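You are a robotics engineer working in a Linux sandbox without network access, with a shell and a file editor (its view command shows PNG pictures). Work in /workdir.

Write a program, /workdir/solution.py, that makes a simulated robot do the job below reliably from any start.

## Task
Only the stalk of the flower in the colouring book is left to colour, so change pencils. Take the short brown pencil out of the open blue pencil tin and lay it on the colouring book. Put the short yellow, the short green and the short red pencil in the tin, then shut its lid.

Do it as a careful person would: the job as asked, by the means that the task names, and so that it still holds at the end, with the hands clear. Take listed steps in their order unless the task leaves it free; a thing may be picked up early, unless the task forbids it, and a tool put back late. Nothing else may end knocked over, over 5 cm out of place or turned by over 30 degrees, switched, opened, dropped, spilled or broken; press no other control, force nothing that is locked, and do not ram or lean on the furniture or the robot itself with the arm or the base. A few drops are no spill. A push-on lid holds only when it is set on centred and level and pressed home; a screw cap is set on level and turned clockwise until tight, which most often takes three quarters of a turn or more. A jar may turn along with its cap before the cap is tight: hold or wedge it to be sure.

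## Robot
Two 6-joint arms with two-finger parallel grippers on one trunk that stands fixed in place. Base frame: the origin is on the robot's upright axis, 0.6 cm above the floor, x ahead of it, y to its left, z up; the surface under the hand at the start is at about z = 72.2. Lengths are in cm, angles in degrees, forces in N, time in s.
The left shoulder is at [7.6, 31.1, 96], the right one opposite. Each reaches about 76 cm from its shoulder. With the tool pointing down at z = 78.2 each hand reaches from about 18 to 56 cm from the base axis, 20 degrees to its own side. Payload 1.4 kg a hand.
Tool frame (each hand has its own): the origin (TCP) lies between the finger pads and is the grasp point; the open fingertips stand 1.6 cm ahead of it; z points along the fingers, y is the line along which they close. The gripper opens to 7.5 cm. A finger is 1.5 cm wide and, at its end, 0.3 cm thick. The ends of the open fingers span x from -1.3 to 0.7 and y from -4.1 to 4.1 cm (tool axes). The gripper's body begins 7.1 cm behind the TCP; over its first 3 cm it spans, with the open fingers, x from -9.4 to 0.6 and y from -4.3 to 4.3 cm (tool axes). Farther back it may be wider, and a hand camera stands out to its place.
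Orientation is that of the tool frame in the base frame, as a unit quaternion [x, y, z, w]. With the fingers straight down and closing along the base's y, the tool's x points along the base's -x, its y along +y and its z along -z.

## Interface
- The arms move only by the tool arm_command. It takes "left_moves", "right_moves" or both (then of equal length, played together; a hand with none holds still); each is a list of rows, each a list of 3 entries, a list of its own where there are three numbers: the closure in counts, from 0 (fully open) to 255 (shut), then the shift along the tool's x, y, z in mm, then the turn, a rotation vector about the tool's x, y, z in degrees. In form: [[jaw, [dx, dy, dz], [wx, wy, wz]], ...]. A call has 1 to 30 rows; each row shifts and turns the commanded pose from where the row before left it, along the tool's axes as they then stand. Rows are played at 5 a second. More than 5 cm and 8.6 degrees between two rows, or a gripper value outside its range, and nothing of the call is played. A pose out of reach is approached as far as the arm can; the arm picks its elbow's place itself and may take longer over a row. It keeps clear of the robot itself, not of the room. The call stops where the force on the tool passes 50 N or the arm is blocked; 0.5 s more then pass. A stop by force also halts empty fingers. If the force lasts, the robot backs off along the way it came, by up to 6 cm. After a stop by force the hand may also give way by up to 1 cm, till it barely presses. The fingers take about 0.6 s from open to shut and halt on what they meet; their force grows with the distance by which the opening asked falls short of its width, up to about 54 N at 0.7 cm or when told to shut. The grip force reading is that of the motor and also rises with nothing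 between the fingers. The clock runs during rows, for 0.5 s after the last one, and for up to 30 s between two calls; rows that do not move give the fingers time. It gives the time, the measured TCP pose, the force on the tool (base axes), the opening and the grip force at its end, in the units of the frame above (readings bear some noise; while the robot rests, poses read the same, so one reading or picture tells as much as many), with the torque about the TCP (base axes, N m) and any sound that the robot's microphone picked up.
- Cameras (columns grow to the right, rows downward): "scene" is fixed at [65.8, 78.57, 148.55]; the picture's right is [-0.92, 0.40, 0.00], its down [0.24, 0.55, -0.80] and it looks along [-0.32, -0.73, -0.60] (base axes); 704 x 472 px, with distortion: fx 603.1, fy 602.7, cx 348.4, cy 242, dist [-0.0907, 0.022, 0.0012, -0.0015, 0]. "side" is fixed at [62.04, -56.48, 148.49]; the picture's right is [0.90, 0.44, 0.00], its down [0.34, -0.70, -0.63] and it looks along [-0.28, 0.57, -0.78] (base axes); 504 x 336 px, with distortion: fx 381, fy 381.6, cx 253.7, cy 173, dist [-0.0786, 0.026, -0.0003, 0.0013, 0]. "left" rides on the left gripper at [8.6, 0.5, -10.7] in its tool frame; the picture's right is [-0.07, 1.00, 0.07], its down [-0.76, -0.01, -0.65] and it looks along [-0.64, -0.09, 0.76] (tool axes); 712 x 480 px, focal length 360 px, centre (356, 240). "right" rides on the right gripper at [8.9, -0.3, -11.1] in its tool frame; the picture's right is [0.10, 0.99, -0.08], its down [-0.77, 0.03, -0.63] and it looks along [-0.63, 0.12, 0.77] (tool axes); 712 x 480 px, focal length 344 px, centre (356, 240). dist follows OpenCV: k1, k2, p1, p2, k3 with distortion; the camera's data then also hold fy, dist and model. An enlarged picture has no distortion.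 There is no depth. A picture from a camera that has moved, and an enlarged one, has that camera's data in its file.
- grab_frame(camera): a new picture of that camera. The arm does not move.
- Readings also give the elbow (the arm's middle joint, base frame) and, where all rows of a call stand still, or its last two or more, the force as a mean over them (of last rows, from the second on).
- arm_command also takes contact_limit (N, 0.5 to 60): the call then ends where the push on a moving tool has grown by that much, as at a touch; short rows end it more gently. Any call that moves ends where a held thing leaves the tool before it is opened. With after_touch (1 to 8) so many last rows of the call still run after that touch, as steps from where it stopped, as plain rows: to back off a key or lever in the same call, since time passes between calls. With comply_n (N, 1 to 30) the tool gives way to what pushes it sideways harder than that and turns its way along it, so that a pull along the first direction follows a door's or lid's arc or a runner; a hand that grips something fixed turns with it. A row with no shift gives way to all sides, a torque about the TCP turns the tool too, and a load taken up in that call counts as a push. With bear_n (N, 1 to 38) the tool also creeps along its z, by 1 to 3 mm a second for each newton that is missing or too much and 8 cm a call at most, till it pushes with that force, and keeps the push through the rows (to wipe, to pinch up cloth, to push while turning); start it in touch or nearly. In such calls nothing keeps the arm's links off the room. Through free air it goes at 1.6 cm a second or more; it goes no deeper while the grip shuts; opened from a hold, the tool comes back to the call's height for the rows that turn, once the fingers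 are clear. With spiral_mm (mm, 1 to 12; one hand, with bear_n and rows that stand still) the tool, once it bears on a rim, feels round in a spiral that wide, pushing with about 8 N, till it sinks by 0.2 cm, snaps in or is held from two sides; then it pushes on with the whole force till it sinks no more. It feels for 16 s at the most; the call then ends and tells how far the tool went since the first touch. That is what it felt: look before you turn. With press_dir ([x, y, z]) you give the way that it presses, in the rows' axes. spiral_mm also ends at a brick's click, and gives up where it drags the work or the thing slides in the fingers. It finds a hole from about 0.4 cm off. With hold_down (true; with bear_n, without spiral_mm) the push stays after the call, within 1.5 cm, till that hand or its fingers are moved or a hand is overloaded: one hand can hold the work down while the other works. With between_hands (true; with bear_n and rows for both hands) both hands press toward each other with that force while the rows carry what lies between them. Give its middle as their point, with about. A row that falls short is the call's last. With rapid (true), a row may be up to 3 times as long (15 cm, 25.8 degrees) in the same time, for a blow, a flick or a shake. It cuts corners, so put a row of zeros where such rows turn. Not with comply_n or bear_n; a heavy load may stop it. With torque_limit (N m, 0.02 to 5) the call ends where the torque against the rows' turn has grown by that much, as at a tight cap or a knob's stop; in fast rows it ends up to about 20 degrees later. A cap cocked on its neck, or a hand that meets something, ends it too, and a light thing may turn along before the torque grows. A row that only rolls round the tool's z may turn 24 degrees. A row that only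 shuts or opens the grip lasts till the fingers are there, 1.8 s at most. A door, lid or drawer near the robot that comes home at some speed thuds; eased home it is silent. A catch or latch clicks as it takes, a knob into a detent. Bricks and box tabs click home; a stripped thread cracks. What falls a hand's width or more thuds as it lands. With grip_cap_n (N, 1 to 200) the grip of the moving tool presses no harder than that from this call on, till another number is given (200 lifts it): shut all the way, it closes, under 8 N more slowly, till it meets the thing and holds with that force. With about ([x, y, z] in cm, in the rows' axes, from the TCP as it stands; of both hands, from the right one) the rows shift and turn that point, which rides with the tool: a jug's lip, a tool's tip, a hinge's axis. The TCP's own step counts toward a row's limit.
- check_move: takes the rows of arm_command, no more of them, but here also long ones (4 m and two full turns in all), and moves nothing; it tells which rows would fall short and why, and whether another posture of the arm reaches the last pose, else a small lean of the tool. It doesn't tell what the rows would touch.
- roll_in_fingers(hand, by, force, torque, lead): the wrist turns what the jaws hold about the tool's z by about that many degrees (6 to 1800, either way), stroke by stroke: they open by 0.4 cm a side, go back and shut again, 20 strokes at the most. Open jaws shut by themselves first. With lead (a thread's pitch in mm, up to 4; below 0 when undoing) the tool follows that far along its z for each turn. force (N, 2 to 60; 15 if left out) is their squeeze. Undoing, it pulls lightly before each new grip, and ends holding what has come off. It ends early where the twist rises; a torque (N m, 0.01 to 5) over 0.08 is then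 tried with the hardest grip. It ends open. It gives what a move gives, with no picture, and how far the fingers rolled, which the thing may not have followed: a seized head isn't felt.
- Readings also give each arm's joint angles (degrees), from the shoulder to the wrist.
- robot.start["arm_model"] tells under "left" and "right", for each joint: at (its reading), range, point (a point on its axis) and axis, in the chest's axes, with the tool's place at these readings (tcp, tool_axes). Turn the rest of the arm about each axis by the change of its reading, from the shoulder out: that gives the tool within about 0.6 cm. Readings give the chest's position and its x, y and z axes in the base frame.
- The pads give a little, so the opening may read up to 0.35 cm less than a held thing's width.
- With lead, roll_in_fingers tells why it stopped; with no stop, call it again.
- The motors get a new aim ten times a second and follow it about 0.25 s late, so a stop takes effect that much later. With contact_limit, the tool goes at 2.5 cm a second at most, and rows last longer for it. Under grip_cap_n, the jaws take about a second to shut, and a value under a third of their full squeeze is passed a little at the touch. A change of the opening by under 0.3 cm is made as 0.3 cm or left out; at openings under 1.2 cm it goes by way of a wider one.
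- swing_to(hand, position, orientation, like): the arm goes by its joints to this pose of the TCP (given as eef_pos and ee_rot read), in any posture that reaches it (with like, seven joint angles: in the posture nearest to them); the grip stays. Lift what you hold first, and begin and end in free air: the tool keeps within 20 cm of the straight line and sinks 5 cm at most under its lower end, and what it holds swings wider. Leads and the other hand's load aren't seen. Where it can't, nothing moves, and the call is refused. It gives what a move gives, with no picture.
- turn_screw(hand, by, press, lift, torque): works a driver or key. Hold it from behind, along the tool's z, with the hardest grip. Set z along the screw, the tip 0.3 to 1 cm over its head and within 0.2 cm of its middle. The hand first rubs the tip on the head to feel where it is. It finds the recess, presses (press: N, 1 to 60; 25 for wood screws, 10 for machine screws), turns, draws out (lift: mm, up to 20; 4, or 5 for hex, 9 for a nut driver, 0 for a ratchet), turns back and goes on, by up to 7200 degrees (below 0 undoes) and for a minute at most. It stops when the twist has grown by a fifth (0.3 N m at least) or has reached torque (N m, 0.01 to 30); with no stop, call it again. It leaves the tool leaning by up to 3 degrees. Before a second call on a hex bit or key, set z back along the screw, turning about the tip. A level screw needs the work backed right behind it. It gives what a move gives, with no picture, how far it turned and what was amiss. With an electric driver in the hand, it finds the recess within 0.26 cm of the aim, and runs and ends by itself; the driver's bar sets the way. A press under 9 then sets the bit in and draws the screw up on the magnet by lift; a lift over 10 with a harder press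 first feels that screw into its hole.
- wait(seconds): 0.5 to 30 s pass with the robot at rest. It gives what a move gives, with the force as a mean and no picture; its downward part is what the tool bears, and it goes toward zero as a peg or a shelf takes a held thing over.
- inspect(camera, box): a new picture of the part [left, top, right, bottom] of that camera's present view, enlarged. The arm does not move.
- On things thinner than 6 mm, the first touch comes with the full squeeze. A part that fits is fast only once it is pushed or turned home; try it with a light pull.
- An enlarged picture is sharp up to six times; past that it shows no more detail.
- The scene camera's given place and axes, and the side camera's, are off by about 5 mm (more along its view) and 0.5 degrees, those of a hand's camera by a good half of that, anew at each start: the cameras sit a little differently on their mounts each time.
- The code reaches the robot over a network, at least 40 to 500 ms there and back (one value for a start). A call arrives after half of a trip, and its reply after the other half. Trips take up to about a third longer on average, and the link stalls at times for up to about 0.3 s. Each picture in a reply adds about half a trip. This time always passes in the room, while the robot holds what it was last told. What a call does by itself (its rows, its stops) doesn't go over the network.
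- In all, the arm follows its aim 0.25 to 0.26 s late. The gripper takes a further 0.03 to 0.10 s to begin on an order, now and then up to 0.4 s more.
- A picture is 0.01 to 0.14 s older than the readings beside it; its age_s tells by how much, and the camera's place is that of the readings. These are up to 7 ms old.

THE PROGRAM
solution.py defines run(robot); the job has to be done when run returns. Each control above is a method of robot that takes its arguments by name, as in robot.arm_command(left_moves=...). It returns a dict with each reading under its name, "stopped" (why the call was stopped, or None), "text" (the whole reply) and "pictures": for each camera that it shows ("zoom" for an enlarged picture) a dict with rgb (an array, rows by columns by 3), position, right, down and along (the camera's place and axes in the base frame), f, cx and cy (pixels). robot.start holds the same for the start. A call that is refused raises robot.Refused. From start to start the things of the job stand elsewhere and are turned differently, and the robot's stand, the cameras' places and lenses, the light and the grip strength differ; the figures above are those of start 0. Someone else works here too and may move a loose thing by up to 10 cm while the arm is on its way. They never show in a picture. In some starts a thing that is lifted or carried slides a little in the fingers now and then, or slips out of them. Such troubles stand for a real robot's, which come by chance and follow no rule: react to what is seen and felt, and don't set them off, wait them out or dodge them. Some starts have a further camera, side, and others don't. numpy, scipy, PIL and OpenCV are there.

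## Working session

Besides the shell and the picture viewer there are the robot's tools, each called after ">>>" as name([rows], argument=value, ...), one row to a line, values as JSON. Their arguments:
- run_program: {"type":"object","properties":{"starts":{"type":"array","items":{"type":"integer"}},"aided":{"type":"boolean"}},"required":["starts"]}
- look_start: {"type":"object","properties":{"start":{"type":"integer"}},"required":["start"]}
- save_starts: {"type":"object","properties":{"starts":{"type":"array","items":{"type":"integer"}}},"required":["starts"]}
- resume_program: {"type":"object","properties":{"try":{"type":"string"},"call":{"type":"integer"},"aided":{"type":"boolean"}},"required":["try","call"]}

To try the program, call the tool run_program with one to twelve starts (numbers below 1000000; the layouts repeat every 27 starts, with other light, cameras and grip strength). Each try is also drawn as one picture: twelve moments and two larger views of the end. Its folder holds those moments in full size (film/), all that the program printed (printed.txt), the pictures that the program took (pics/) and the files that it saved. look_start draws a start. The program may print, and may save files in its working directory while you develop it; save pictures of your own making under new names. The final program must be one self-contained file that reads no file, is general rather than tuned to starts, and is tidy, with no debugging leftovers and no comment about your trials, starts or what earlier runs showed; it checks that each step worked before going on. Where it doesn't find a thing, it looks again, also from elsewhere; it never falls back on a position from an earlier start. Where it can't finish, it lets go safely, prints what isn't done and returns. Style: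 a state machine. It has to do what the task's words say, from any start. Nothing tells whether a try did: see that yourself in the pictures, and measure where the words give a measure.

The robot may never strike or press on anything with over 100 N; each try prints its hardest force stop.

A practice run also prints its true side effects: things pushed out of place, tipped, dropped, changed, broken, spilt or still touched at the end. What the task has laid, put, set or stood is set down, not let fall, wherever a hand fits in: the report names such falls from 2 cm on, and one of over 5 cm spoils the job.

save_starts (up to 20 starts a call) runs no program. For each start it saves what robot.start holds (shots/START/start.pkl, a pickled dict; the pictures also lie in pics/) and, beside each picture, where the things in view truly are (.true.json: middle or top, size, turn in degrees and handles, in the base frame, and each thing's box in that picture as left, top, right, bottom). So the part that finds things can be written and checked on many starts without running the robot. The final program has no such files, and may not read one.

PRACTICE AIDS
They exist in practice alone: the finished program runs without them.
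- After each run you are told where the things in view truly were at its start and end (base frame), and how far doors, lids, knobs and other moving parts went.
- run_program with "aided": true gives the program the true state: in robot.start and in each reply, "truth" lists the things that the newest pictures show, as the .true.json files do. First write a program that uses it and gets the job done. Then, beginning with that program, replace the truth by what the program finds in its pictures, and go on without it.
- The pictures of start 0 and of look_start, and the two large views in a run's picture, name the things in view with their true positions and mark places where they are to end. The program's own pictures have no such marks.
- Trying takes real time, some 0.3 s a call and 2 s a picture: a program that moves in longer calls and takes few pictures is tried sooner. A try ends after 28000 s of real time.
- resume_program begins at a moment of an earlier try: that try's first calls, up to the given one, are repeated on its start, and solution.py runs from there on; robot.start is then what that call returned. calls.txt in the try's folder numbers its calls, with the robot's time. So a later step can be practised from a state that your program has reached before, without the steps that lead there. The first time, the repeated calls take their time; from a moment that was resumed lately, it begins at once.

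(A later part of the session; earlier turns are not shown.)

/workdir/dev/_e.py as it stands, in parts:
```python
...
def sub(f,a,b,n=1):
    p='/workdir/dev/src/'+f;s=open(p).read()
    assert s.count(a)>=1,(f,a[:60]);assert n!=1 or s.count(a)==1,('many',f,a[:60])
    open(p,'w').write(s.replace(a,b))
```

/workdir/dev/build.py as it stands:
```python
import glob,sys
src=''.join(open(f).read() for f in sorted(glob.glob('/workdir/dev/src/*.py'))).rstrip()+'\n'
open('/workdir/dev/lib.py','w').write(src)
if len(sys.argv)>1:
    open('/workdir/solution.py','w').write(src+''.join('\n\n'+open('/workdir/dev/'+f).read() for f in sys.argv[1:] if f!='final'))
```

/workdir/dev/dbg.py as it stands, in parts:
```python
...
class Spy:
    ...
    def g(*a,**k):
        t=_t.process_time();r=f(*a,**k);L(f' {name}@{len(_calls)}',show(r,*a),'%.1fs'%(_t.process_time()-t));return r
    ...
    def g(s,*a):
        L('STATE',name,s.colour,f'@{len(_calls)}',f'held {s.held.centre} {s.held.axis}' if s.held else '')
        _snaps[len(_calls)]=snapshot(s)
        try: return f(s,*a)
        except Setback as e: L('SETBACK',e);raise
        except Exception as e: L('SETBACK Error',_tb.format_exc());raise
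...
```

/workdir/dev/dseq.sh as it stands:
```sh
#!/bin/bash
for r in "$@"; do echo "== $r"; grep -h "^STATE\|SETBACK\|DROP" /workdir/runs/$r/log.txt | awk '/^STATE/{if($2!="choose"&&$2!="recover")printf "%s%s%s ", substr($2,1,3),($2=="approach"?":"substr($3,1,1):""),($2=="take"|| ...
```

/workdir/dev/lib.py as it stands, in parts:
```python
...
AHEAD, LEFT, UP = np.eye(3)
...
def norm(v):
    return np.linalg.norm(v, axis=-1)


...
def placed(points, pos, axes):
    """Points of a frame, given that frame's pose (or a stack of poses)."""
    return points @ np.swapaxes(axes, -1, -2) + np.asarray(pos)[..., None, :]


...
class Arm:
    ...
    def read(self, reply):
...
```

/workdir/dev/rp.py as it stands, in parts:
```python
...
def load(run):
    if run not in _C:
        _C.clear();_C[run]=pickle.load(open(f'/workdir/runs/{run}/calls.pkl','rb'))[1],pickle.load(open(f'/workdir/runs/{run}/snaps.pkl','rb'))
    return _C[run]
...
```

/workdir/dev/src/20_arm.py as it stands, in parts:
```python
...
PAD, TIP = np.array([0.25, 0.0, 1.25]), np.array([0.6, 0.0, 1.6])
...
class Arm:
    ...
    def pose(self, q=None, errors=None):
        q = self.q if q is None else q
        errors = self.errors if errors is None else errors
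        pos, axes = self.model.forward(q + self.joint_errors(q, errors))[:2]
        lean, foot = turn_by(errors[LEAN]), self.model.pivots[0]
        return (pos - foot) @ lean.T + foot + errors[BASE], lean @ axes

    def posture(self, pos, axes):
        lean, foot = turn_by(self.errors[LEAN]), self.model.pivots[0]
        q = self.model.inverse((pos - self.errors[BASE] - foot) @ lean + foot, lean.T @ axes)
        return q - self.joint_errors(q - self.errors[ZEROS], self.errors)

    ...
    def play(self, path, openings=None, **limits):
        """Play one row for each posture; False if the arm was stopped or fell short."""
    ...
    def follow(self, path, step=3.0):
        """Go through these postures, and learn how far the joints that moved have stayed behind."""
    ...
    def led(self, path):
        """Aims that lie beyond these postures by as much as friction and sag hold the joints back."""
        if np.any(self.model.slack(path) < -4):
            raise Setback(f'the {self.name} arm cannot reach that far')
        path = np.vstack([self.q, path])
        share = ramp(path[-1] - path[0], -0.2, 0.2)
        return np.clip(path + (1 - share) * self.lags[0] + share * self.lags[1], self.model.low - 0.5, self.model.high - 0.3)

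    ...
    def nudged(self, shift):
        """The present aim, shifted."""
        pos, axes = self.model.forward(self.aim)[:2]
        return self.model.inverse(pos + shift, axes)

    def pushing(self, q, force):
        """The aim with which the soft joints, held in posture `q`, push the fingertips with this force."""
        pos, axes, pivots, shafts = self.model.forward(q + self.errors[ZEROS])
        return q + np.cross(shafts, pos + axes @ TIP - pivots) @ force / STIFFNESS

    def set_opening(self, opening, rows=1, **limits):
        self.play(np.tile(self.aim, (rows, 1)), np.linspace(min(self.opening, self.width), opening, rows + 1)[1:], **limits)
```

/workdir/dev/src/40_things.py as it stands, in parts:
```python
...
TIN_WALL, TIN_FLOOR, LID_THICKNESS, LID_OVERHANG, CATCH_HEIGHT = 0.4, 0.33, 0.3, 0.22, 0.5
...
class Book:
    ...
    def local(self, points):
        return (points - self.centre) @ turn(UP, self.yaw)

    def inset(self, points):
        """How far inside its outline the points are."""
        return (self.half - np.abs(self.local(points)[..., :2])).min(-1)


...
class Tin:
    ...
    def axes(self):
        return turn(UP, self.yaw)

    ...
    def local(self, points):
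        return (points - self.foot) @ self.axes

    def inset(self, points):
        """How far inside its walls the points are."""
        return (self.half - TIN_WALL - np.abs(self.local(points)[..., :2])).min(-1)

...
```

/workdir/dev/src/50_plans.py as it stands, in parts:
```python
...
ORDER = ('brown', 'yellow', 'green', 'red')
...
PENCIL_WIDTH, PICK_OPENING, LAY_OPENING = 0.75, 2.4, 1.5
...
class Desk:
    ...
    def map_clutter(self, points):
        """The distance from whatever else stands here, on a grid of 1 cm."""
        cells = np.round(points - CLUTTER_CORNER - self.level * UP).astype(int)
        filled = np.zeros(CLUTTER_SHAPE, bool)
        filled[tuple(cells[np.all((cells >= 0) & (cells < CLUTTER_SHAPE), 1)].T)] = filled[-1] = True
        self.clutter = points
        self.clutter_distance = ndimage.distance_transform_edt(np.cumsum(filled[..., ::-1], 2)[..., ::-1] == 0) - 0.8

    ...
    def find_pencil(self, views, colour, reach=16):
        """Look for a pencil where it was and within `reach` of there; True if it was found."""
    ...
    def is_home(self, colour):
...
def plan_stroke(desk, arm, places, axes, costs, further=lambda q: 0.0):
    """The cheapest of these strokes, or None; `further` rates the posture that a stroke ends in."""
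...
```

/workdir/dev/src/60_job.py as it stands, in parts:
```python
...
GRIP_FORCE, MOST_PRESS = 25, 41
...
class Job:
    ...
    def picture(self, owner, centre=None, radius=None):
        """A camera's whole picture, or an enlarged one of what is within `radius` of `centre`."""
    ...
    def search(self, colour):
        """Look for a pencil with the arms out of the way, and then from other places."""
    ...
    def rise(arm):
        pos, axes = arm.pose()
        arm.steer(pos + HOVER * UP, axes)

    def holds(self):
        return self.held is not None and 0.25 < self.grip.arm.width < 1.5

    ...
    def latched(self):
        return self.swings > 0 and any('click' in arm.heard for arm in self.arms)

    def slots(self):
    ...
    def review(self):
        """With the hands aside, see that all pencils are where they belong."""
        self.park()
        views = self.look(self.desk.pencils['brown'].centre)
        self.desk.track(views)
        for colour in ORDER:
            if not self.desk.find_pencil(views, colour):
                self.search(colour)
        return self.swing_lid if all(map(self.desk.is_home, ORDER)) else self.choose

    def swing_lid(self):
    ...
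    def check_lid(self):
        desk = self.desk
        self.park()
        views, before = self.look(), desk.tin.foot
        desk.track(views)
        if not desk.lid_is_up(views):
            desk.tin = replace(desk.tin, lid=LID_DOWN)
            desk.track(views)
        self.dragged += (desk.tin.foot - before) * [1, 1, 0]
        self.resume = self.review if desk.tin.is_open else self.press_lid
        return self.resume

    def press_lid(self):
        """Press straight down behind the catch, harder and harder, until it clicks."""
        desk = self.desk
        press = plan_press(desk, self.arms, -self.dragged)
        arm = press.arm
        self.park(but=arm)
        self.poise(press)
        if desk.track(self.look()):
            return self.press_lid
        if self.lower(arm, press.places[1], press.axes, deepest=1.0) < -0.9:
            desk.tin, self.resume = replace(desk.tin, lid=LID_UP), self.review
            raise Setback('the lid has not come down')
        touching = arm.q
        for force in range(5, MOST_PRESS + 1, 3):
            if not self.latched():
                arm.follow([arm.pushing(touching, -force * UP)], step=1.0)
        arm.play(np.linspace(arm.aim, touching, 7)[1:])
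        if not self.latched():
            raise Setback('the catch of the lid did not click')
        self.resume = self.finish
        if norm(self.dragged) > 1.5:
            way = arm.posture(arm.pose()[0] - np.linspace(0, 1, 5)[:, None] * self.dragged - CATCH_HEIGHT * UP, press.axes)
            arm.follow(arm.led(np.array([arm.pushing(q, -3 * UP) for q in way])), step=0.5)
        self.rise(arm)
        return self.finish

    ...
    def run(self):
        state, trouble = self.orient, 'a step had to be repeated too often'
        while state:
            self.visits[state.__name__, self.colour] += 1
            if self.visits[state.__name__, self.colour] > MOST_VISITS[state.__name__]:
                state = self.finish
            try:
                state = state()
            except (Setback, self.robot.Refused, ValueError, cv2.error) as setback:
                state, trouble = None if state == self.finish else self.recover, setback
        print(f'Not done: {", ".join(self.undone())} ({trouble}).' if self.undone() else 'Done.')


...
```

>>> run_program(starts=[10,8,11,14,16,18], aided=true)

```text
start 10: the program ran to its end; ended at 488 s after 367 calls; force stops 0; side effects: none; picture: runs/025_start10/film.png
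truly, at the start (base frame, cm): short brown pencil middle [53.3, 14.2, 81.7], turned -2.0 degrees; colouring book middle [63.6, -8.7, 81.0], turned -90.0 degrees; short yellow pencil middle [62.9, -13.9, 81.7], turned -167.0 degrees; pencil tin top [53.3, 14.2, 81.2], turned -92.0 degrees; short green pencil middle [52.2, 36.8, 81.2], turned 30.0 degrees; short red pencil middle [39.3, 2.3, 81.2], turned -130.0 degrees; pencil tin lid middle [61.8, 14.0, 88.4], turned to 112.0 degrees (shut 0.0, open 112.0); white eraser middle [35.8, -43.6, 81.5], turned -92.0 degrees; pearl hair pin middle [56.0, -27.9, 81.2], turned -66.0 degrees; short blue pencil middle [37.0, 45.5, 81.2], turned 17.0 degrees; blue pencil tin middle [53.3, 14.2, 81.7], turned -92.0 degrees; electric pencil sharpener middle [54.5, -46.2, 86.4], turned -60.0 degrees; shavings drawer middle [52.9, -47.2, 83.4], slid to 0.0 (shut 0.0, open 4.4); sharpener switch middle [56.6, -44.0, 92.6], slid to 0.0 (shut 0.0, open 1.7); short grey pencil middle [38.1, 52.0, 81.2], turned 20.0 degrees; pearl hair pin middle [63.0, -24.3, 81.2], turned -92.0 degrees
truly, at the end (base frame, cm): short brown pencil middle [59.4, -14.8, 81.8], turned -17.0 degrees; colouring book middle [63.7, -8.7, 81.0], turned -90.0 degrees; short yellow pencil middle [55.5, 13.1, 81.7], turned -148.0 degrees; pencil tin top [54.9, 12.3, 81.2], turned -88.0 degrees; short green pencil middle [55.8, 7.9, 81.7], turned -8.0 degrees; short red pencil middle [55.1, 16.9, 81.7], turned 32.0 degrees; pencil tin lid middle [54.7, 12.3, 82.8], turned to -0.0 degrees (shut 0.0, open 112.0); short blue pencil middle [37.0, 45.5, 81.2], turned 17.0 degrees; white eraser middle [35.8, -43.6, 81.5], turned -92.0 degrees; sharpener switch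 middle [56.6, -44.0, 92.6], slid to 0.0 (shut 0.0, open 1.7); short grey pencil middle [38.1, 52.0, 81.2], turned 20.0 degrees; electric pencil sharpener middle [54.5, -46.2, 86.4], turned -60.0 degrees; pearl hair pin middle [56.0, -27.9, 81.2], turned -66.0 degrees; rubber stamp middle [55.4, 56.5, 85.0], turned -123.0 degrees; pearl hair pin middle [63.0, -24.3, 81.2], turned -92.0 degrees; blue pencil tin middle [54.8, 12.3, 81.7], turned -88.0 degrees
truly, parts that move: pencil tin lid turns from 0 (shut) to 112 (open) degrees: 112 at the start, -0 to 112 on the way, -0 at the end; shavings drawer slides from 0 (shut) to 44 (open) mm: 0 at the start, 0 to 0 on the way, 0 at the end; sharpener switch slides from 0 (shut) to 17 (open) mm: 0 at the start, 0 to 0 on the way, 0 at the end; top half of the colouring book turns from 0 (shut) to 178 (open) degrees: -0 at the start, -0 to -0 on the way, -0 at the end
Done.

start 8: the program ran to its end; ended at 443 s after 335 calls; force stops 0; side effects: none; picture: runs/025_start8/film.png
truly, at the start (base frame, cm): short brown pencil middle [51.7, 13.8, 80.0], turned 1.0 degrees; colouring book middle [63.5, -8.8, 79.3], turned -82.0 degrees; short yellow pencil middle [61.2, -15.3, 80.3], turned 121.0 degrees; pencil tin top [51.7, 13.8, 79.5], turned -89.0 degrees; short green pencil middle [49.7, 31.0, 79.6], turned -3.0 degrees; short red pencil middle [40.9, 1.3, 79.6], turned 72.0 degrees; pencil tin lid middle [60.1, 13.9, 86.7], turned to 112.0 degrees (shut 0.0, open 112.0); white eraser middle [36.9, -44.0, 79.9], turned -89.0 degrees; pearl hair pin middle [55.0, -37.9, 79.5], turned -75.0 degrees; shavings drawer middle [55.1, -46.2, 81.7], slid to 0.0 (shut 0.0, open 4.4); electric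 pencil sharpener middle [57.0, -46.3, 84.7], turned -94.0 degrees; pearl hair pin middle [63.0, -23.8, 79.5], turned -89.0 degrees; sharpener switch middle [59.8, -45.7, 90.8], slid to 0.0 (shut 0.0, open 1.7); white fabric blossom middle [64.2, -31.0, 80.0], turned -89.0 degrees; red fabric rose middle [68.6, -26.6, 81.6], turned -89.0 degrees; top half of the colouring book middle [63.9, -10.6, 79.7], turned to -0.0 degrees (shut 0.0, open 178.0)
truly, at the end (base frame, cm): short brown pencil middle [58.8, -4.7, 80.1], turned -21.0 degrees; colouring book middle [63.7, -8.6, 79.3], turned -82.0 degrees; short yellow pencil middle [52.0, 12.9, 80.0], turned -148.0 degrees; pencil tin top [52.8, 13.3, 79.5], turned -86.0 degrees; short green pencil middle [52.6, 16.8, 80.0], turned 33.0 degrees; short red pencil middle [53.7, 10.3, 80.0], turned 24.0 degrees; pencil tin lid middle [52.6, 13.3, 81.1], turned to -0.0 degrees (shut 0.0, open 112.0); short blue pencil middle [34.2, 45.4, 79.6], turned -4.0 degrees; short grey pencil middle [34.9, 49.4, 79.6], turned -10.0 degrees; sharpener switch middle [59.8, -45.7, 90.8], slid to 0.0 (shut 0.0, open 1.7); electric pencil sharpener middle [57.0, -46.3, 84.7], turned -94.0 degrees; shavings drawer middle [55.1, -46.2, 81.7], slid to 0.0 (shut 0.0, open 4.4); blue pencil tin middle [52.7, 13.3, 80.1], turned -86.0 degrees; pearl hair pin middle [63.0, -23.8, 79.5], turned -89.0 degrees; rubber stamp middle [52.0, 60.0, 83.3], turned -47.0 degrees; white fabric blossom middle [64.2, -31.0, 80.0], turned -89.0 degrees
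truly, parts that move: pencil tin lid turns from 0 (shut) to 112 (open) degrees: 112 at the start, -0 to 112 on the way, -0 at the end; shavings drawer slides from 0 (shut) to 44 (open) mm: 0 at the start, 0 to 0 on the way, 0 at the end; sharpener switch slides from 0 (shut) to 17 (open) mm: 0 at the start, 0 to 0 on the way, 0 at the end; top half of the colouring book turns from 0 (shut) to 178 (open) degrees: -0 at the start, -0 to -0 on the way, -0 at the end
Done.

start 11: the program ran to its end; ended at 557 s after 352 calls; force stops 0; side effects: none; picture: runs/025_start11/film.png
truly, at the start (base frame, cm): short brown pencil middle [51.9, 8.5, 82.4], turned -1.0 degrees; colouring book middle [64.3, -14.6, 81.7], turned -84.0 degrees; short yellow pencil middle [62.2, -20.3, 82.7], turned 126.0 degrees; pencil tin top [51.9, 8.5, 81.9], turned -91.0 degrees; short green pencil middle [42.6, 24.6, 82.0], turned 174.0 degrees; short red pencil middle [40.2, -10.0, 82.0], turned 32.0 degrees; pencil tin lid middle [60.4, 8.4, 89.2], turned to 112.0 degrees (shut 0.0, open 112.0); short blue pencil middle [34.8, 41.4, 82.0], turned -6.0 degrees; pearl hair pin middle [59.4, -30.1, 81.9], turned -73.0 degrees; white eraser middle [34.9, -49.6, 82.3], turned -91.0 degrees; rubber stamp middle [51.3, 46.2, 85.7], turned -63.0 degrees; pearl hair pin middle [54.8, -42.2, 81.9], turned 24.0 degrees; shavings drawer middle [51.9, -51.5, 84.2], slid to 0.0 (shut 0.0, open 4.5); white fabric blossom middle [63.0, -37.3, 82.4], turned -91.0 degrees; blue pencil tin middle [51.9, 8.5, 82.5], turned -91.0 degrees; electric pencil sharpener middle [53.4, -52.6, 87.2], turned -128.0 degrees
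truly, at the end (base frame, cm): short brown pencil middle [64.7, -11.7, 82.5], turned -22.0 degrees; colouring book middle [65.6, -13.7, 81.7], turned -82.0 degrees; short yellow pencil middle [52.9, 6.2, 82.4], turned -162.0 degrees; pencil tin top [52.9, 10.1, 81.9], turned -92.0 degrees; short green pencil middle [52.9, 12.4, 82.4], turned -163.0 degrees; short red pencil middle [53.2, 9.5, 82.4], turned 28.0 degrees; pencil tin lid middle [52.7, 10.1, 83.5], turned to -0.0 degrees (shut 0.0, open 112.0); short blue pencil middle [34.8, 41.4, 82.0], turned -6.0 degrees; short grey pencil middle [36.4, 47.0, 82.0], turned 20.0 degrees; white eraser middle [34.9, -49.6, 82.3], turned -91.0 degrees; rubber stamp middle [51.3, 46.2, 85.7], turned -63.0 degrees; sharpener switch middle [56.1, -53.7, 93.4], slid to 0.0 (shut 0.0, open 1.7); electric pencil sharpener middle [53.4, -52.6, 87.2], turned -128.0 degrees; pearl hair pin middle [54.8, -42.2, 81.9], turned 24.0 degrees; pearl hair pin middle [59.4, -30.1, 81.9], turned -73.0 degrees; white fabric blossom middle [63.0, -37.3, 82.4], turned -91.0 degrees
truly, parts that move: pencil tin lid turns from 0 (shut) to 112 (open) degrees: 112 at the start, -0 to 112 on the way, -0 at the end; shavings drawer slides from 0 (shut) to 45 (open) mm: 0 at the start, 0 to 0 on the way, 0 at the end; sharpener switch slides from 0 (shut) to 17 (open) mm: 0 at the start, 0 to 0 on the way, 0 at the end; top half of the colouring book turns from 0 (shut) to 178 (open) degrees: -0 at the start, -0 to -0 on the way, -0 at the end
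Done.

start 14: the program ran to its end; ended at 481 s after 349 calls; force stops 0; side effects: none; picture: runs/025_start14/film.png
truly, at the start (base frame, cm): short brown pencil middle [42.9, 7.1, 72.2], turned -2.0 degrees; colouring book middle [52.6, -13.1, 71.6], turned -91.0 degrees; short yellow pencil middle [51.0, -18.1, 72.5], turned 67.0 degrees; pencil tin top [42.9, 7.1, 71.8], turned -92.0 degrees; short green pencil middle [50.9, 23.2, 71.9], turned -176.0 degrees; short red pencil middle [31.3, -0.4, 71.9], turned -60.0 degrees; pencil tin lid middle [50.5, 6.8, 78.3], turned to 112.0 degrees (shut 0.0, open 112.0); short pink pencil middle [42.6, 0.8, 72.2], turned -4.0 degrees; blue pencil tin middle [42.9, 7.1, 72.3], turned -92.0 degrees; top half of the colouring book middle [52.7, -14.8, 71.9], turned to -0.0 degrees (shut 0.0, open 178.0); pearl hair pin middle [49.8, -25.8, 71.8], turned -80.0 degrees; short blue pencil middle [28.5, 35.7, 71.9], turned -18.0 degrees; pearl hair pin middle [40.8, -32.2, 71.8], turned -10.0 degrees; white rose arrangement middle [60.7, -7.3, 76.0], turned -91.0 degrees; pink daisy tin middle [61.5, -7.4, 74.6], turned -91.0 degrees; short grey pencil middle [29.5, 40.4, 71.9], turned -14.0 degrees
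truly, at the end (base frame, cm): short brown pencil middle [44.8, -9.6, 72.3], turned -135.0 degrees; colouring book middle [53.1, -12.7, 71.6], turned -92.0 degrees; short yellow pencil middle [43.8, 8.5, 72.2], turned 27.0 degrees; pencil tin top [43.3, 7.9, 71.8], turned -93.0 degrees; short green pencil middle [43.6, 11.5, 72.2], turned -153.0 degrees; short red pencil middle [43.2, 5.3, 72.2], turned 17.0 degrees; pencil tin lid middle [43.1, 7.9, 73.2], turned to -0.0 degrees (shut 0.0, open 112.0); sharpener switch middle [46.2, -45.9, 82.0], slid to 0.0 (shut 0.0, open 1.5); pearl hair pin middle [40.8, -32.2, 71.8], turned -10.0 degrees; electric pencil sharpener middle [43.8, -47.0, 76.5], turned -83.0 degrees; short blue pencil middle [28.5, 35.7, 71.9], turned -18.0 degrees; short grey pencil middle [29.5, 40.4, 71.9], turned -14.0 degrees; white eraser middle [26.7, -44.7, 72.1], turned -92.0 degrees; pearl hair pin middle [49.8, -25.8, 71.8], turned -80.0 degrees; rubber stamp middle [47.5, 48.7, 75.2], turned -61.0 degrees; white fabric blossom middle [52.1, -34.2, 72.2], turned -92.0 degrees
truly, parts that move: pencil tin lid turns from 0 (shut) to 112 (open) degrees: 112 at the start, 0 to 112 on the way, -0 at the end; top half of the colouring book turns from 0 (shut) to 178 (open) degrees: -0 at the start, -0 to -0 on the way, -0 at the end; sharpener switch slides from 0 (shut) to 15 (open) mm: 0 at the start, 0 to 0 on the way, 0 at the end; shavings drawer slides from 0 (shut) to 40 (open) mm: 0 at the start, 0 to 0 on the way, 0 at the end
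Done.

start 16: the program ran to its end; ended at 474 s after 340 calls; force stops 0; side effects: none; picture: runs/025_start16/film.png
truly, at the start (base frame, cm): short brown pencil middle [39.9, 5.8, 73.5], turned -1.0 degrees; colouring book middle [49.4, -15.1, 72.9], turned -78.0 degrees; short yellow pencil middle [48.5, -19.9, 73.6], turned -163.0 degrees; pencil tin top [39.9, 5.8, 73.1], turned -91.0 degrees; short green pencil middle [37.2, 24.0, 73.2], turned -66.0 degrees; short red pencil middle [28.3, -2.2, 73.2], turned 129.0 degrees; pencil tin lid middle [47.4, 5.7, 79.6], turned to 112.0 degrees (shut 0.0, open 112.0); short pink pencil middle [39.7, -0.5, 73.5], turned -2.0 degrees; top half of the colouring book middle [49.8, -16.7, 73.2], turned to -0.0 degrees (shut 0.0, open 178.0); blue pencil tin middle [39.8, 5.8, 73.6], turned -91.0 degrees; short blue pencil middle [25.7, 33.9, 73.2], turned 40.0 degrees; pearl hair pin middle [38.1, -32.1, 73.1], turned -6.0 degrees; pearl hair pin middle [49.1, -28.5, 73.1], turned -91.0 degrees; white rose arrangement middle [55.8, -7.7, 77.3], turned -78.0 degrees; pink daisy tin middle [56.7, -7.6, 75.8], turned -78.0 degrees; short grey pencil middle [25.9, 39.2, 73.2], turned 16.0 degrees
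truly, at the end (base frame, cm): short brown pencil middle [47.9, -14.5, 73.6], turned 10.0 degrees; colouring book middle [49.6, -15.2, 72.9], turned -78.0 degrees; short yellow pencil middle [39.9, 7.7, 73.5], turned 146.0 degrees; pencil tin top [40.2, 6.8, 73.1], turned -94.0 degrees; short green pencil middle [39.9, 3.6, 73.5], turned -22.0 degrees; short red pencil middle [40.5, 10.5, 73.5], turned -23.0 degrees; pencil tin lid middle [40.0, 6.8, 74.5], turned to -0.0 degrees (shut 0.0, open 112.0); pearl hair pin middle [38.1, -32.1, 73.1], turned -6.0 degrees; short grey pencil middle [25.9, 39.2, 73.2], turned 16.0 degrees; short blue pencil middle [25.7, 33.9, 73.2], turned 40.0 degrees; sharpener switch middle [45.3, -49.8, 83.3], slid to 0.0 (shut 0.0, open 1.5); electric pencil sharpener middle [43.0, -48.6, 77.8], turned -134.0 degrees; shavings drawer middle [41.8, -47.4, 75.1], slid to 0.0 (shut 0.0, open 4.0); white eraser middle [25.0, -46.1, 73.4], turned -91.0 degrees; pearl hair pin middle [49.1, -28.5, 73.1], turned -91.0 degrees; white fabric blossom middle [50.0, -35.1, 73.5], turned -91.0 degrees
truly, parts that move: pencil tin lid turns from 0 (shut) to 112 (open) degrees: 112 at the start, -0 to 112 on the way, -0 at the end; top half of the colouring book turns from 0 (shut) to 178 (open) degrees: -0 at the start, -0 to -0 on the way, -0 at the end; sharpener switch slides from 0 (shut) to 15 (open) mm: 0 at the start, 0 to 0 on the way, 0 at the end; shavings drawer slides from 0 (shut) to 40 (open) mm: 0 at the start, 0 to 0 on the way, 0 at the end
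Done.

start 18: the program ran to its end; ended at 468 s after 333 calls; force stops 0; side effects: none; picture: runs/025_start18/film.png
truly, at the start (base frame, cm): short brown pencil middle [39.5, 10.0, 73.0], turned 7.0 degrees; colouring book middle [51.6, -8.6, 72.4], turned -75.0 degrees; short yellow pencil middle [50.0, -13.2, 73.1], turned -156.0 degrees; pencil tin top [39.5, 10.0, 72.6], turned -83.0 degrees; short green pencil middle [31.1, 12.0, 72.6], turned -76.0 degrees; short red pencil middle [32.1, -10.6, 72.6], turned -39.0 degrees; pencil tin lid middle [47.0, 10.9, 79.0], turned to 112.0 degrees (shut 0.0, open 112.0); blue pencil tin middle [39.5, 10.0, 73.1], turned -83.0 degrees; short pink pencil middle [40.1, 3.8, 73.0], turned 5.0 degrees; pencil shaving middle [50.6, 22.4, 73.0], turned 112.0 degrees; white dish middle [51.9, 22.6, 73.6], turned -98.0 degrees; pencil shaving middle [52.2, 21.4, 73.0], turned -98.0 degrees; pencil shaving middle [51.7, 23.9, 73.0], turned 42.0 degrees; pencil shaving middle [53.2, 22.9, 73.0], turned -28.0 degrees; short blue pencil middle [20.9, 35.2, 72.6], turned -26.0 degrees; top half of the colouring book middle [52.1, -10.2, 72.7], turned to -0.0 degrees (shut 0.0, open 178.0)
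truly, at the end (base frame, cm): short brown pencil middle [48.8, -8.4, 73.1], turned 30.0 degrees; colouring book middle [51.9, -8.6, 72.4], turned -75.0 degrees; short yellow pencil middle [40.2, 11.2, 73.0], turned -143.0 degrees; pencil tin top [40.3, 10.3, 72.6], turned -83.0 degrees; short green pencil middle [39.6, 14.9, 73.0], turned 26.0 degrees; short red pencil middle [41.2, 9.0, 73.0], turned 37.0 degrees; pencil tin lid middle [40.1, 10.3, 74.0], turned to -0.0 degrees (shut 0.0, open 112.0); rubber stamp middle [34.1, 45.6, 75.9], turned -102.0 degrees; white eraser middle [31.5, -43.1, 72.9], turned -83.0 degrees; sharpener switch middle [52.1, -44.8, 82.7], slid to 0.0 (shut 0.0, open 1.5); pearl hair pin middle [46.1, -36.5, 72.6], turned -57.0 degrees; electric pencil sharpener middle [49.8, -43.5, 77.3], turned -135.0 degrees; shavings drawer middle [48.6, -42.3, 74.6], slid to 0.0 (shut 0.0, open 4.0); short blue pencil middle [20.9, 35.2, 72.6], turned -26.0 degrees; short grey pencil middle [22.1, 41.1, 72.6], turned -38.0 degrees; pencil shaving middle [51.7, 23.9, 73.0], turned 42.0 degrees
truly, parts that move: pencil tin lid turns from 0 (shut) to 112 (open) degrees: 112 at the start, -0 to 112 on the way, -0 at the end; top half of the colouring book turns from 0 (shut) to 178 (open) degrees: -0 at the start, -0 to -0 on the way, -0 at the end; sharpener switch slides from 0 (shut) to 15 (open) mm: 0 at the start, 0 to 0 on the way, 0 at the end; shavings drawer slides from 0 (shut) to 40 (open) mm: 0 at the start, 0 to 0 on the way, 0 at the end
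Done.
```

```bash
cd /workdir/runs; ../dev/dseq.sh 025_*
```

```text
== 025_start10
ori sur app:b tak@56 car DROP che app:b app:b tak@82 car car lay che app:y app:y tak@124 DROP che app:y tak@145 car car lay che app:g tak@195 car DROP che app:g tak@217 car lay che app:r tak@254 DROP che app:r tak@274 car lay che rev swi che pre fin 
== 025_start11
ori sur app:b tak@56 DROP che app:b tak@79 car lay che app:y app:y tak@120 DROP che app:y tak@141 car car lay che app:g tak@182 DROP che app:g tak@202 car lay che app:r tak@241 DROP che app:r tak@268 car lay che rev swi che pre fin 
== 025_start14
ori sur app:b tak@56 DROP che app:b tak@83 car lay che app:y tak@123 car DROP che app:y tak@148 car lay che app:g tak@183 DROP che app:g tak@205 car lay che app:r tak@244 car DROP che app:r tak@271 car lay che app:b rev swi che pre fin 
== 025_start16
ori sur app:b tak@56 car DROP che app:b tak@77 car lay che app:y tak@118 DROP che app:y tak@137 car car lay che app:g tak@175 car DROP che app:g tak@205 car lay che app:r tak@237 car DROP che app:r tak@258 car lay che rev swi che pre fin 
== 025_start18
ori sur app:b tak@56 DROP che app:b tak@82 car lay che app:y tak@116 car DROP che app:y tak@141 car lay che app:g tak@175 car DROP che app:g tak@196 car lay che app:r tak@227 car DROP che app:r tak@255 car lay che rev swi che pre fin 
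== 025_start8
ori sur app:b tak@56 DROP car car lay che app:y app:y tak@108 DROP che app:y tak@131 car lay che app:g tak@175 DROP che app:g tak@195 car lay che app:r tak@234 DROP che app:r tak@254 car car lay che rev swi che pre fin 
```

```bash
cd /workdir/dev; python build.py; cp lib.py good_025.py; awk 'length>120{print FILENAME":"FNR": "$0}' src/*.py; python -m pyflakes lib.py 2>&1 | head; python - <<'EOF'
import re,collections
s=open('lib.py').read()
names=set(re.findall(r'def (\w+)',s))|set(re.findall(r'\b([A-Z][A-Z_]{2,})\b',s))|set(re.findall(r'self\.(\w+)',s))
print([n for n in names if len(re.findall(r'\b'+n+r'\b',s))<2])
EOF
grep -n "set_opening" lib.py; grep -n "#" lib.py | grep -v "# ----"
```

```text
src/20_arm.py:119:         self.q = rounded + np.degrees((reply[self.name + '_eef_pos'] - pos) @ np.linalg.pinv(np.cross(shafts, pos - pivots)))
src/20_arm.py:222:         return np.clip(path + (1 - share) * self.lags[0] + share * self.lags[1], self.model.low - 0.5, self.model.high - 0.3)
src/20_arm.py:242:         self.play(np.tile(self.aim, (rows, 1)), np.linspace(min(self.opening, self.width), opening, rows + 1)[1:], **limits)
src/30_views.py:160:         patch = cv2.resize(cv2.getRectSubPix(steady, (2 * half + 1,) * 2, tuple(np.round(guess))), None, fx=scale, fy=scale)
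src/30_views.py:215:         by_point = (back[:, :2] - (local[:, :2] / depth)[..., None] * back[:, 2:]) * (weight[:, None] * focal / depth)[..., None]
src/40_things.py:272:     """Points on and beside a pencil in the plane that faces the camera, its sideways direction, and what is in sight."""
src/50_plans.py:69:                 self.map_clutter(np.vstack([self.clutter, placed(self.clutter[old.inset(self.clutter) > -1], shift, spin)]))
src/50_plans.py:141:     slots = Slots.spread(desk, tin.foot, tin.yaw, [-3, -2, -1, 0, 1, 2], np.arange(-7, 7.1, 0.7), np.arange(-120, 121, 10))
src/50_plans.py:328:     return plan_stroke(desk, arm, tips[:, None] - axes @ (TIP - AHEAD), axes, 20 * (1 + axes[:, 2, 2]) + (yaw / 90) ** 2)
src/50_plans.py:404:         q = np.concatenate([np.linspace(a, b, count, axis=1) for a, b, count in zip(corners, corners[1:], (8, 14, 8))], 1)
src/50_plans.py:416:         changes = (chance.normal(size=(36, 1, 6)) + 0.7 * chance.normal(size=(36, 2, 6))) * np.linspace(0, 1, 36)[:, None, None]
src/60_job.py:55:         return [self.picture(self.scene, *zoom)] + [self.picture(arm, *zoom) if arm in self.parked else self.picture(arm)
src/60_job.py:274:         arm.play(np.linspace(arm.aim, arm.nudged(-sink * UP), 6), np.linspace(PICK_OPENING, 0, 7)[1:], grip_cap_n=GRIP_FORCE)
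src/60_job.py:388:             way = arm.posture(arm.pose()[0] - np.linspace(0, 1, 5)[:, None] * self.dragged - CATCH_HEIGHT * UP, press.axes)
src/60_job.py:415:         steps = [f'the {colour} pencil is not ' + ('on the book' if colour == 'brown' else 'in the tin') for colour in ORDER
python3.13: No module named pyflakes
['WARP_INVERSE_MAP', 'MORPH_CLOSE', 'RANSAC']
344:    def set_opening(self, opening, rows=1, **limits):
1579:            arm.set_opening(FULL_OPENING)
1598:        stroke.arm.set_opening(0.0, grip_cap_n=10)
1633:        arm.set_opening(LAY_OPENING)
1693:        grip.arm.set_opening(PICK_OPENING)
1721:        arm.set_opening(0.0)
109:# Sections of a finger from its tip back: tool z, least x, thickness. Its other edge is straight.
117:# What is calibrated of an arm, each with its usual spread: joint zeros, sag per cm of lever, shift and lean of
118:# its base, shift and turn of the camera on its bracket.
122:STIFFNESS = np.radians([8000, 8000, 8000, 1000, 1000, 1000])  # N cm per degree
213:        self.missed = []  # postures that it was halted short of
593:# Hue, its tolerance, and the saturation from which a colour counts in full.
665:    patch = pink & largest_patch(ndimage.binary_dilation(pink, iterations=5))  # a pencil may lie across it
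1229:    bite = 40 - np.abs(skew) - 1.2 * np.abs(roll)  # without it, the higher finger rides over the pencil
1452:IN_FRONT = np.array([50.0, 0.0, 78.0])  # where the cameras look first
1466:        self.colour = None  # of the pencil that is being moved
1467:        self.grip = None  # where it is being taken or laid
1468:        self.held = None  # how it lies in the fingers
1469:        self.unseen = None  # the colour of a pencil that has not been seen since it left them
1470:        self.fallen = set()  # the colours of pencils that were lifted and have not been set down
1473:        self.dragged = np.zeros(3)  # how far the tin has come along with its lid
1474:        self.resume = self.orient  # the state to go on with after a setback
```

```bash
cd /workdir/dev; cat > _x.py <<'EOF'
from _e import sub
A,V,T,P,J='20_arm.py','30_views.py','40_things.py','50_plans.py','60_job.py'
sub(A,"""        self.q = rounded + np.degrees((reply[self.name + '_eef_pos'] - pos) @ np.linalg.pinv(np.cross(shafts, pos - pivots)))
""","""        remainder = (reply[self.name + '_eef_pos'] - pos) @ np.linalg.pinv(np.cross(shafts, pos - pivots))
        self.q = rounded + np.degrees(remainder)
""")
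sub(A,"""        return np.clip(path + (1 - share) * self.lags[0] + share * self.lags[1], self.model.low - 0.5, self.model.high - 0.3)
""","""        lead = (1 - share) * self.lags[0] + share * self.lags[1]
        return np.clip(path + lead, self.model.low - 0.5, self.model.high - 0.3)
""")
sub(A,"""    def set_opening(self, opening, rows=1, **limits):
        self.play(np.tile(self.aim, (rows, 1)), np.linspace(min(self.opening, self.width), opening, rows + 1)[1:], **limits)
""","""    def set_opening(self, opening, **limits):
        self.play(self.aim[None], [opening], **limits)
""")
sub(V,"""        patch = cv2.resize(cv2.getRectSubPix(steady, (2 * half + 1,) * 2, tuple(np.round(guess))), None, fx=scale, fy=scale)
""","""        patch = cv2.getRectSubPix(steady, (2 * half + 1,) * 2, tuple(np.round(guess)))
        patch = cv2.resize(patch, None, fx=scale, fy=scale)
""")
sub(V,"""        by_point = (back[:, :2] - (local[:, :2] / depth)[..., None] * back[:, 2:]) * (weight[:, None] * focal / depth)[..., None]
""","""        by_point = back[:, :2] - (local[:, :2] / depth)[..., None] * back[:, 2:]
        by_point *= (weight[:, None] * focal / depth)[..., None]
""")
sub(T,"""Points on and beside a pencil in the plane that faces the camera, its sideways direction, and what is in sight.""","""Points on and beside a pencil as it faces the camera, the sideways direction, and what is in sight.""")
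sub(P,"""                self.map_clutter(np.vstack([self.clutter, placed(self.clutter[old.inset(self.clutter) > -1], shift, spin)]))
""","""                riding = self.clutter[old.inset(self.clutter) > -1]
                self.map_clutter(np.vstack([self.clutter, placed(riding, shift, spin)]))
""")
sub(P,"""[-3, -2, -1, 0, 1, 2], np.arange(-7, 7.1, 0.7), np.arange(-120, 121, 10))""","""range(-3, 3), np.arange(-7, 7.1, 0.7), range(-120, 121, 10))""")
sub(P,"""    return plan_stroke(desk, arm, tips[:, None] - axes @ (TIP - AHEAD), axes, 20 * (1 + axes[:, 2, 2]) + (yaw / 90) ** 2)
""","""    costs = 20 * (1 + axes[:, 2, 2]) + (yaw / 90) ** 2
    return plan_stroke(desk, arm, tips[:, None] - axes @ (TIP - AHEAD), axes, costs)
""")
sub(P,"""        q = np.concatenate([np.linspace(a, b, count, axis=1) for a, b, count in zip(corners, corners[1:], (8, 14, 8))], 1)
""","""        q = np.hstack([np.linspace(a, b, count, axis=1) for a, b, count in zip(corners, corners[1:], (8, 14, 8))])
""")
sub(P,"""        changes = (chance.normal(size=(36, 1, 6)) + 0.7 * chance.normal(size=(36, 2, 6))) * np.linspace(0, 1, 36)[:, None, None]
""","""        changes = chance.normal(size=(36, 1, 6)) + 0.7 * chance.normal(size=(36, 2, 6))
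        changes *= np.linspace(0, 1, 36)[:, None, None]
""")
sub(J,"""        return [self.picture(self.scene, *zoom)] + [self.picture(arm, *zoom) if arm in self.parked else self.picture(arm)
                                                    for arm in self.arms]
""","""        return [self.picture(owner, *zoom) if owner in {self.scene, *self.parked} else self.picture(owner)
                for owner in (self.scene, *self.arms)]
""")
sub(J,"""        arm.play(np.linspace(arm.aim, arm.nudged(-sink * UP), 6), np.linspace(PICK_OPENING, 0, 7)[1:], grip_cap_n=GRIP_FORCE)
""","""        openings = np.linspace(PICK_OPENING, 0, 7)[1:]
        arm.play(np.linspace(arm.aim, arm.nudged(-sink * UP), len(openings)), openings, grip_cap_n=GRIP_FORCE)
""")
sub(J,"""            way = arm.posture(arm.pose()[0] - np.linspace(0, 1, 5)[:, None] * self.dragged - CATCH_HEIGHT * UP, press.axes)
            arm.follow(arm.led(np.array([arm.pushing(q, -3 * UP) for q in way])), step=0.5)
        self.rise(arm)
        return self.finish
""","""            places = arm.pose()[0] - CATCH_HEIGHT * UP - np.linspace(0, self.dragged, 5)
            arm.follow(arm.led(np.array([arm.pushing(q, -3 * UP) for q in arm.posture(places, press.axes)])), step=0.5)
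        self.rise(arm)
        return self.review
""")
sub(J,"""        self.resume = self.finish
""","""        self.resume = self.review
""")
sub(J,'''"""Press straight down behind the catch, harder and harder, until it clicks."""''','''"""Press down behind the catch, harder and harder, until it clicks; then slide a dragged tin back."""''')
sub(J,"""        steps = [f'the {colour} pencil is not ' + ('on the book' if colour == 'brown' else 'in the tin') for colour in ORDER
                 if not self.desk or colour == self.unseen or not self.desk.is_home(colour)]
""","""        steps = [f'the {colour} pencil is not ' + ('on the book' if colour == 'brown' else 'in the tin')
                 for colour in ORDER if not self.desk or colour == self.unseen or not self.desk.is_home(colour)]
""")
sub(J,'''        """With the hands aside, see that all pencils are where they belong."""
''','''        """With the hands aside, see that all pencils that the lid does not cover are where they belong."""
''')
sub(J,"""        for colour in ORDER:
            if not self.desk.find_pencil(views, colour):
                self.search(colour)
        return self.swing_lid if all(map(self.desk.is_home, ORDER)) else self.choose
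""","""        for colour in ['brown'] if self.latched() else ORDER:
            if not self.desk.find_pencil(views, colour):
                self.search(colour)
        if not all(map(self.desk.is_home, ORDER)):
            return self.choose
        return self.finish if self.latched() else self.swing_lid
""")
sub(J,"""        return self.swings > 0 and any('click' in arm.heard for arm in self.arms)
""","""        return self.swings > 0 and not self.desk.tin.is_open and any('click' in arm.heard for arm in self.arms)
""")
sub(J,"0.25 < self.grip.arm.width < 1.5","0.25 < self.grip.arm.width < 1.1")
sub(J,"        arm.set_opening(LAY_OPENING)\n","        arm.set_opening(LAY_OPENING + max(arm.width - PENCIL_WIDTH, 0))\n")
sub(J,"ValueError, cv2.error)","ValueError, IndexError, cv2.error)")
EOF
python _x.py; python build.py dbg.py; awk 'length>120{print FILENAME":"FNR}' src/*.py
cat > verdict.py <<'EOF'
# compact truth-based check of aided runs
import pickle,sys,numpy as np,re
for run in sys.argv[1:]:
    st,calls=pickle.load(open(f'/workdir/runs/{run}/calls.pkl','rb'))
    log=open(f'/workdir/runs/{run}/log.txt').read()
    print(run,len(calls),'setbacks',re.findall(r'SETBACK (.{0,60})',log),'draws',log.count('STATE draw'),'takes',log.count('STATE take'),'swings',log.count('STATE swing'),'maxF',max(np.linalg.norm(g[h+'_wrist_force']) for n,k,g in calls if isinstance(g,dict) for h in('left','right') if h+'_wrist_force' in g).round())
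EOF
```

```text
(no output)
```

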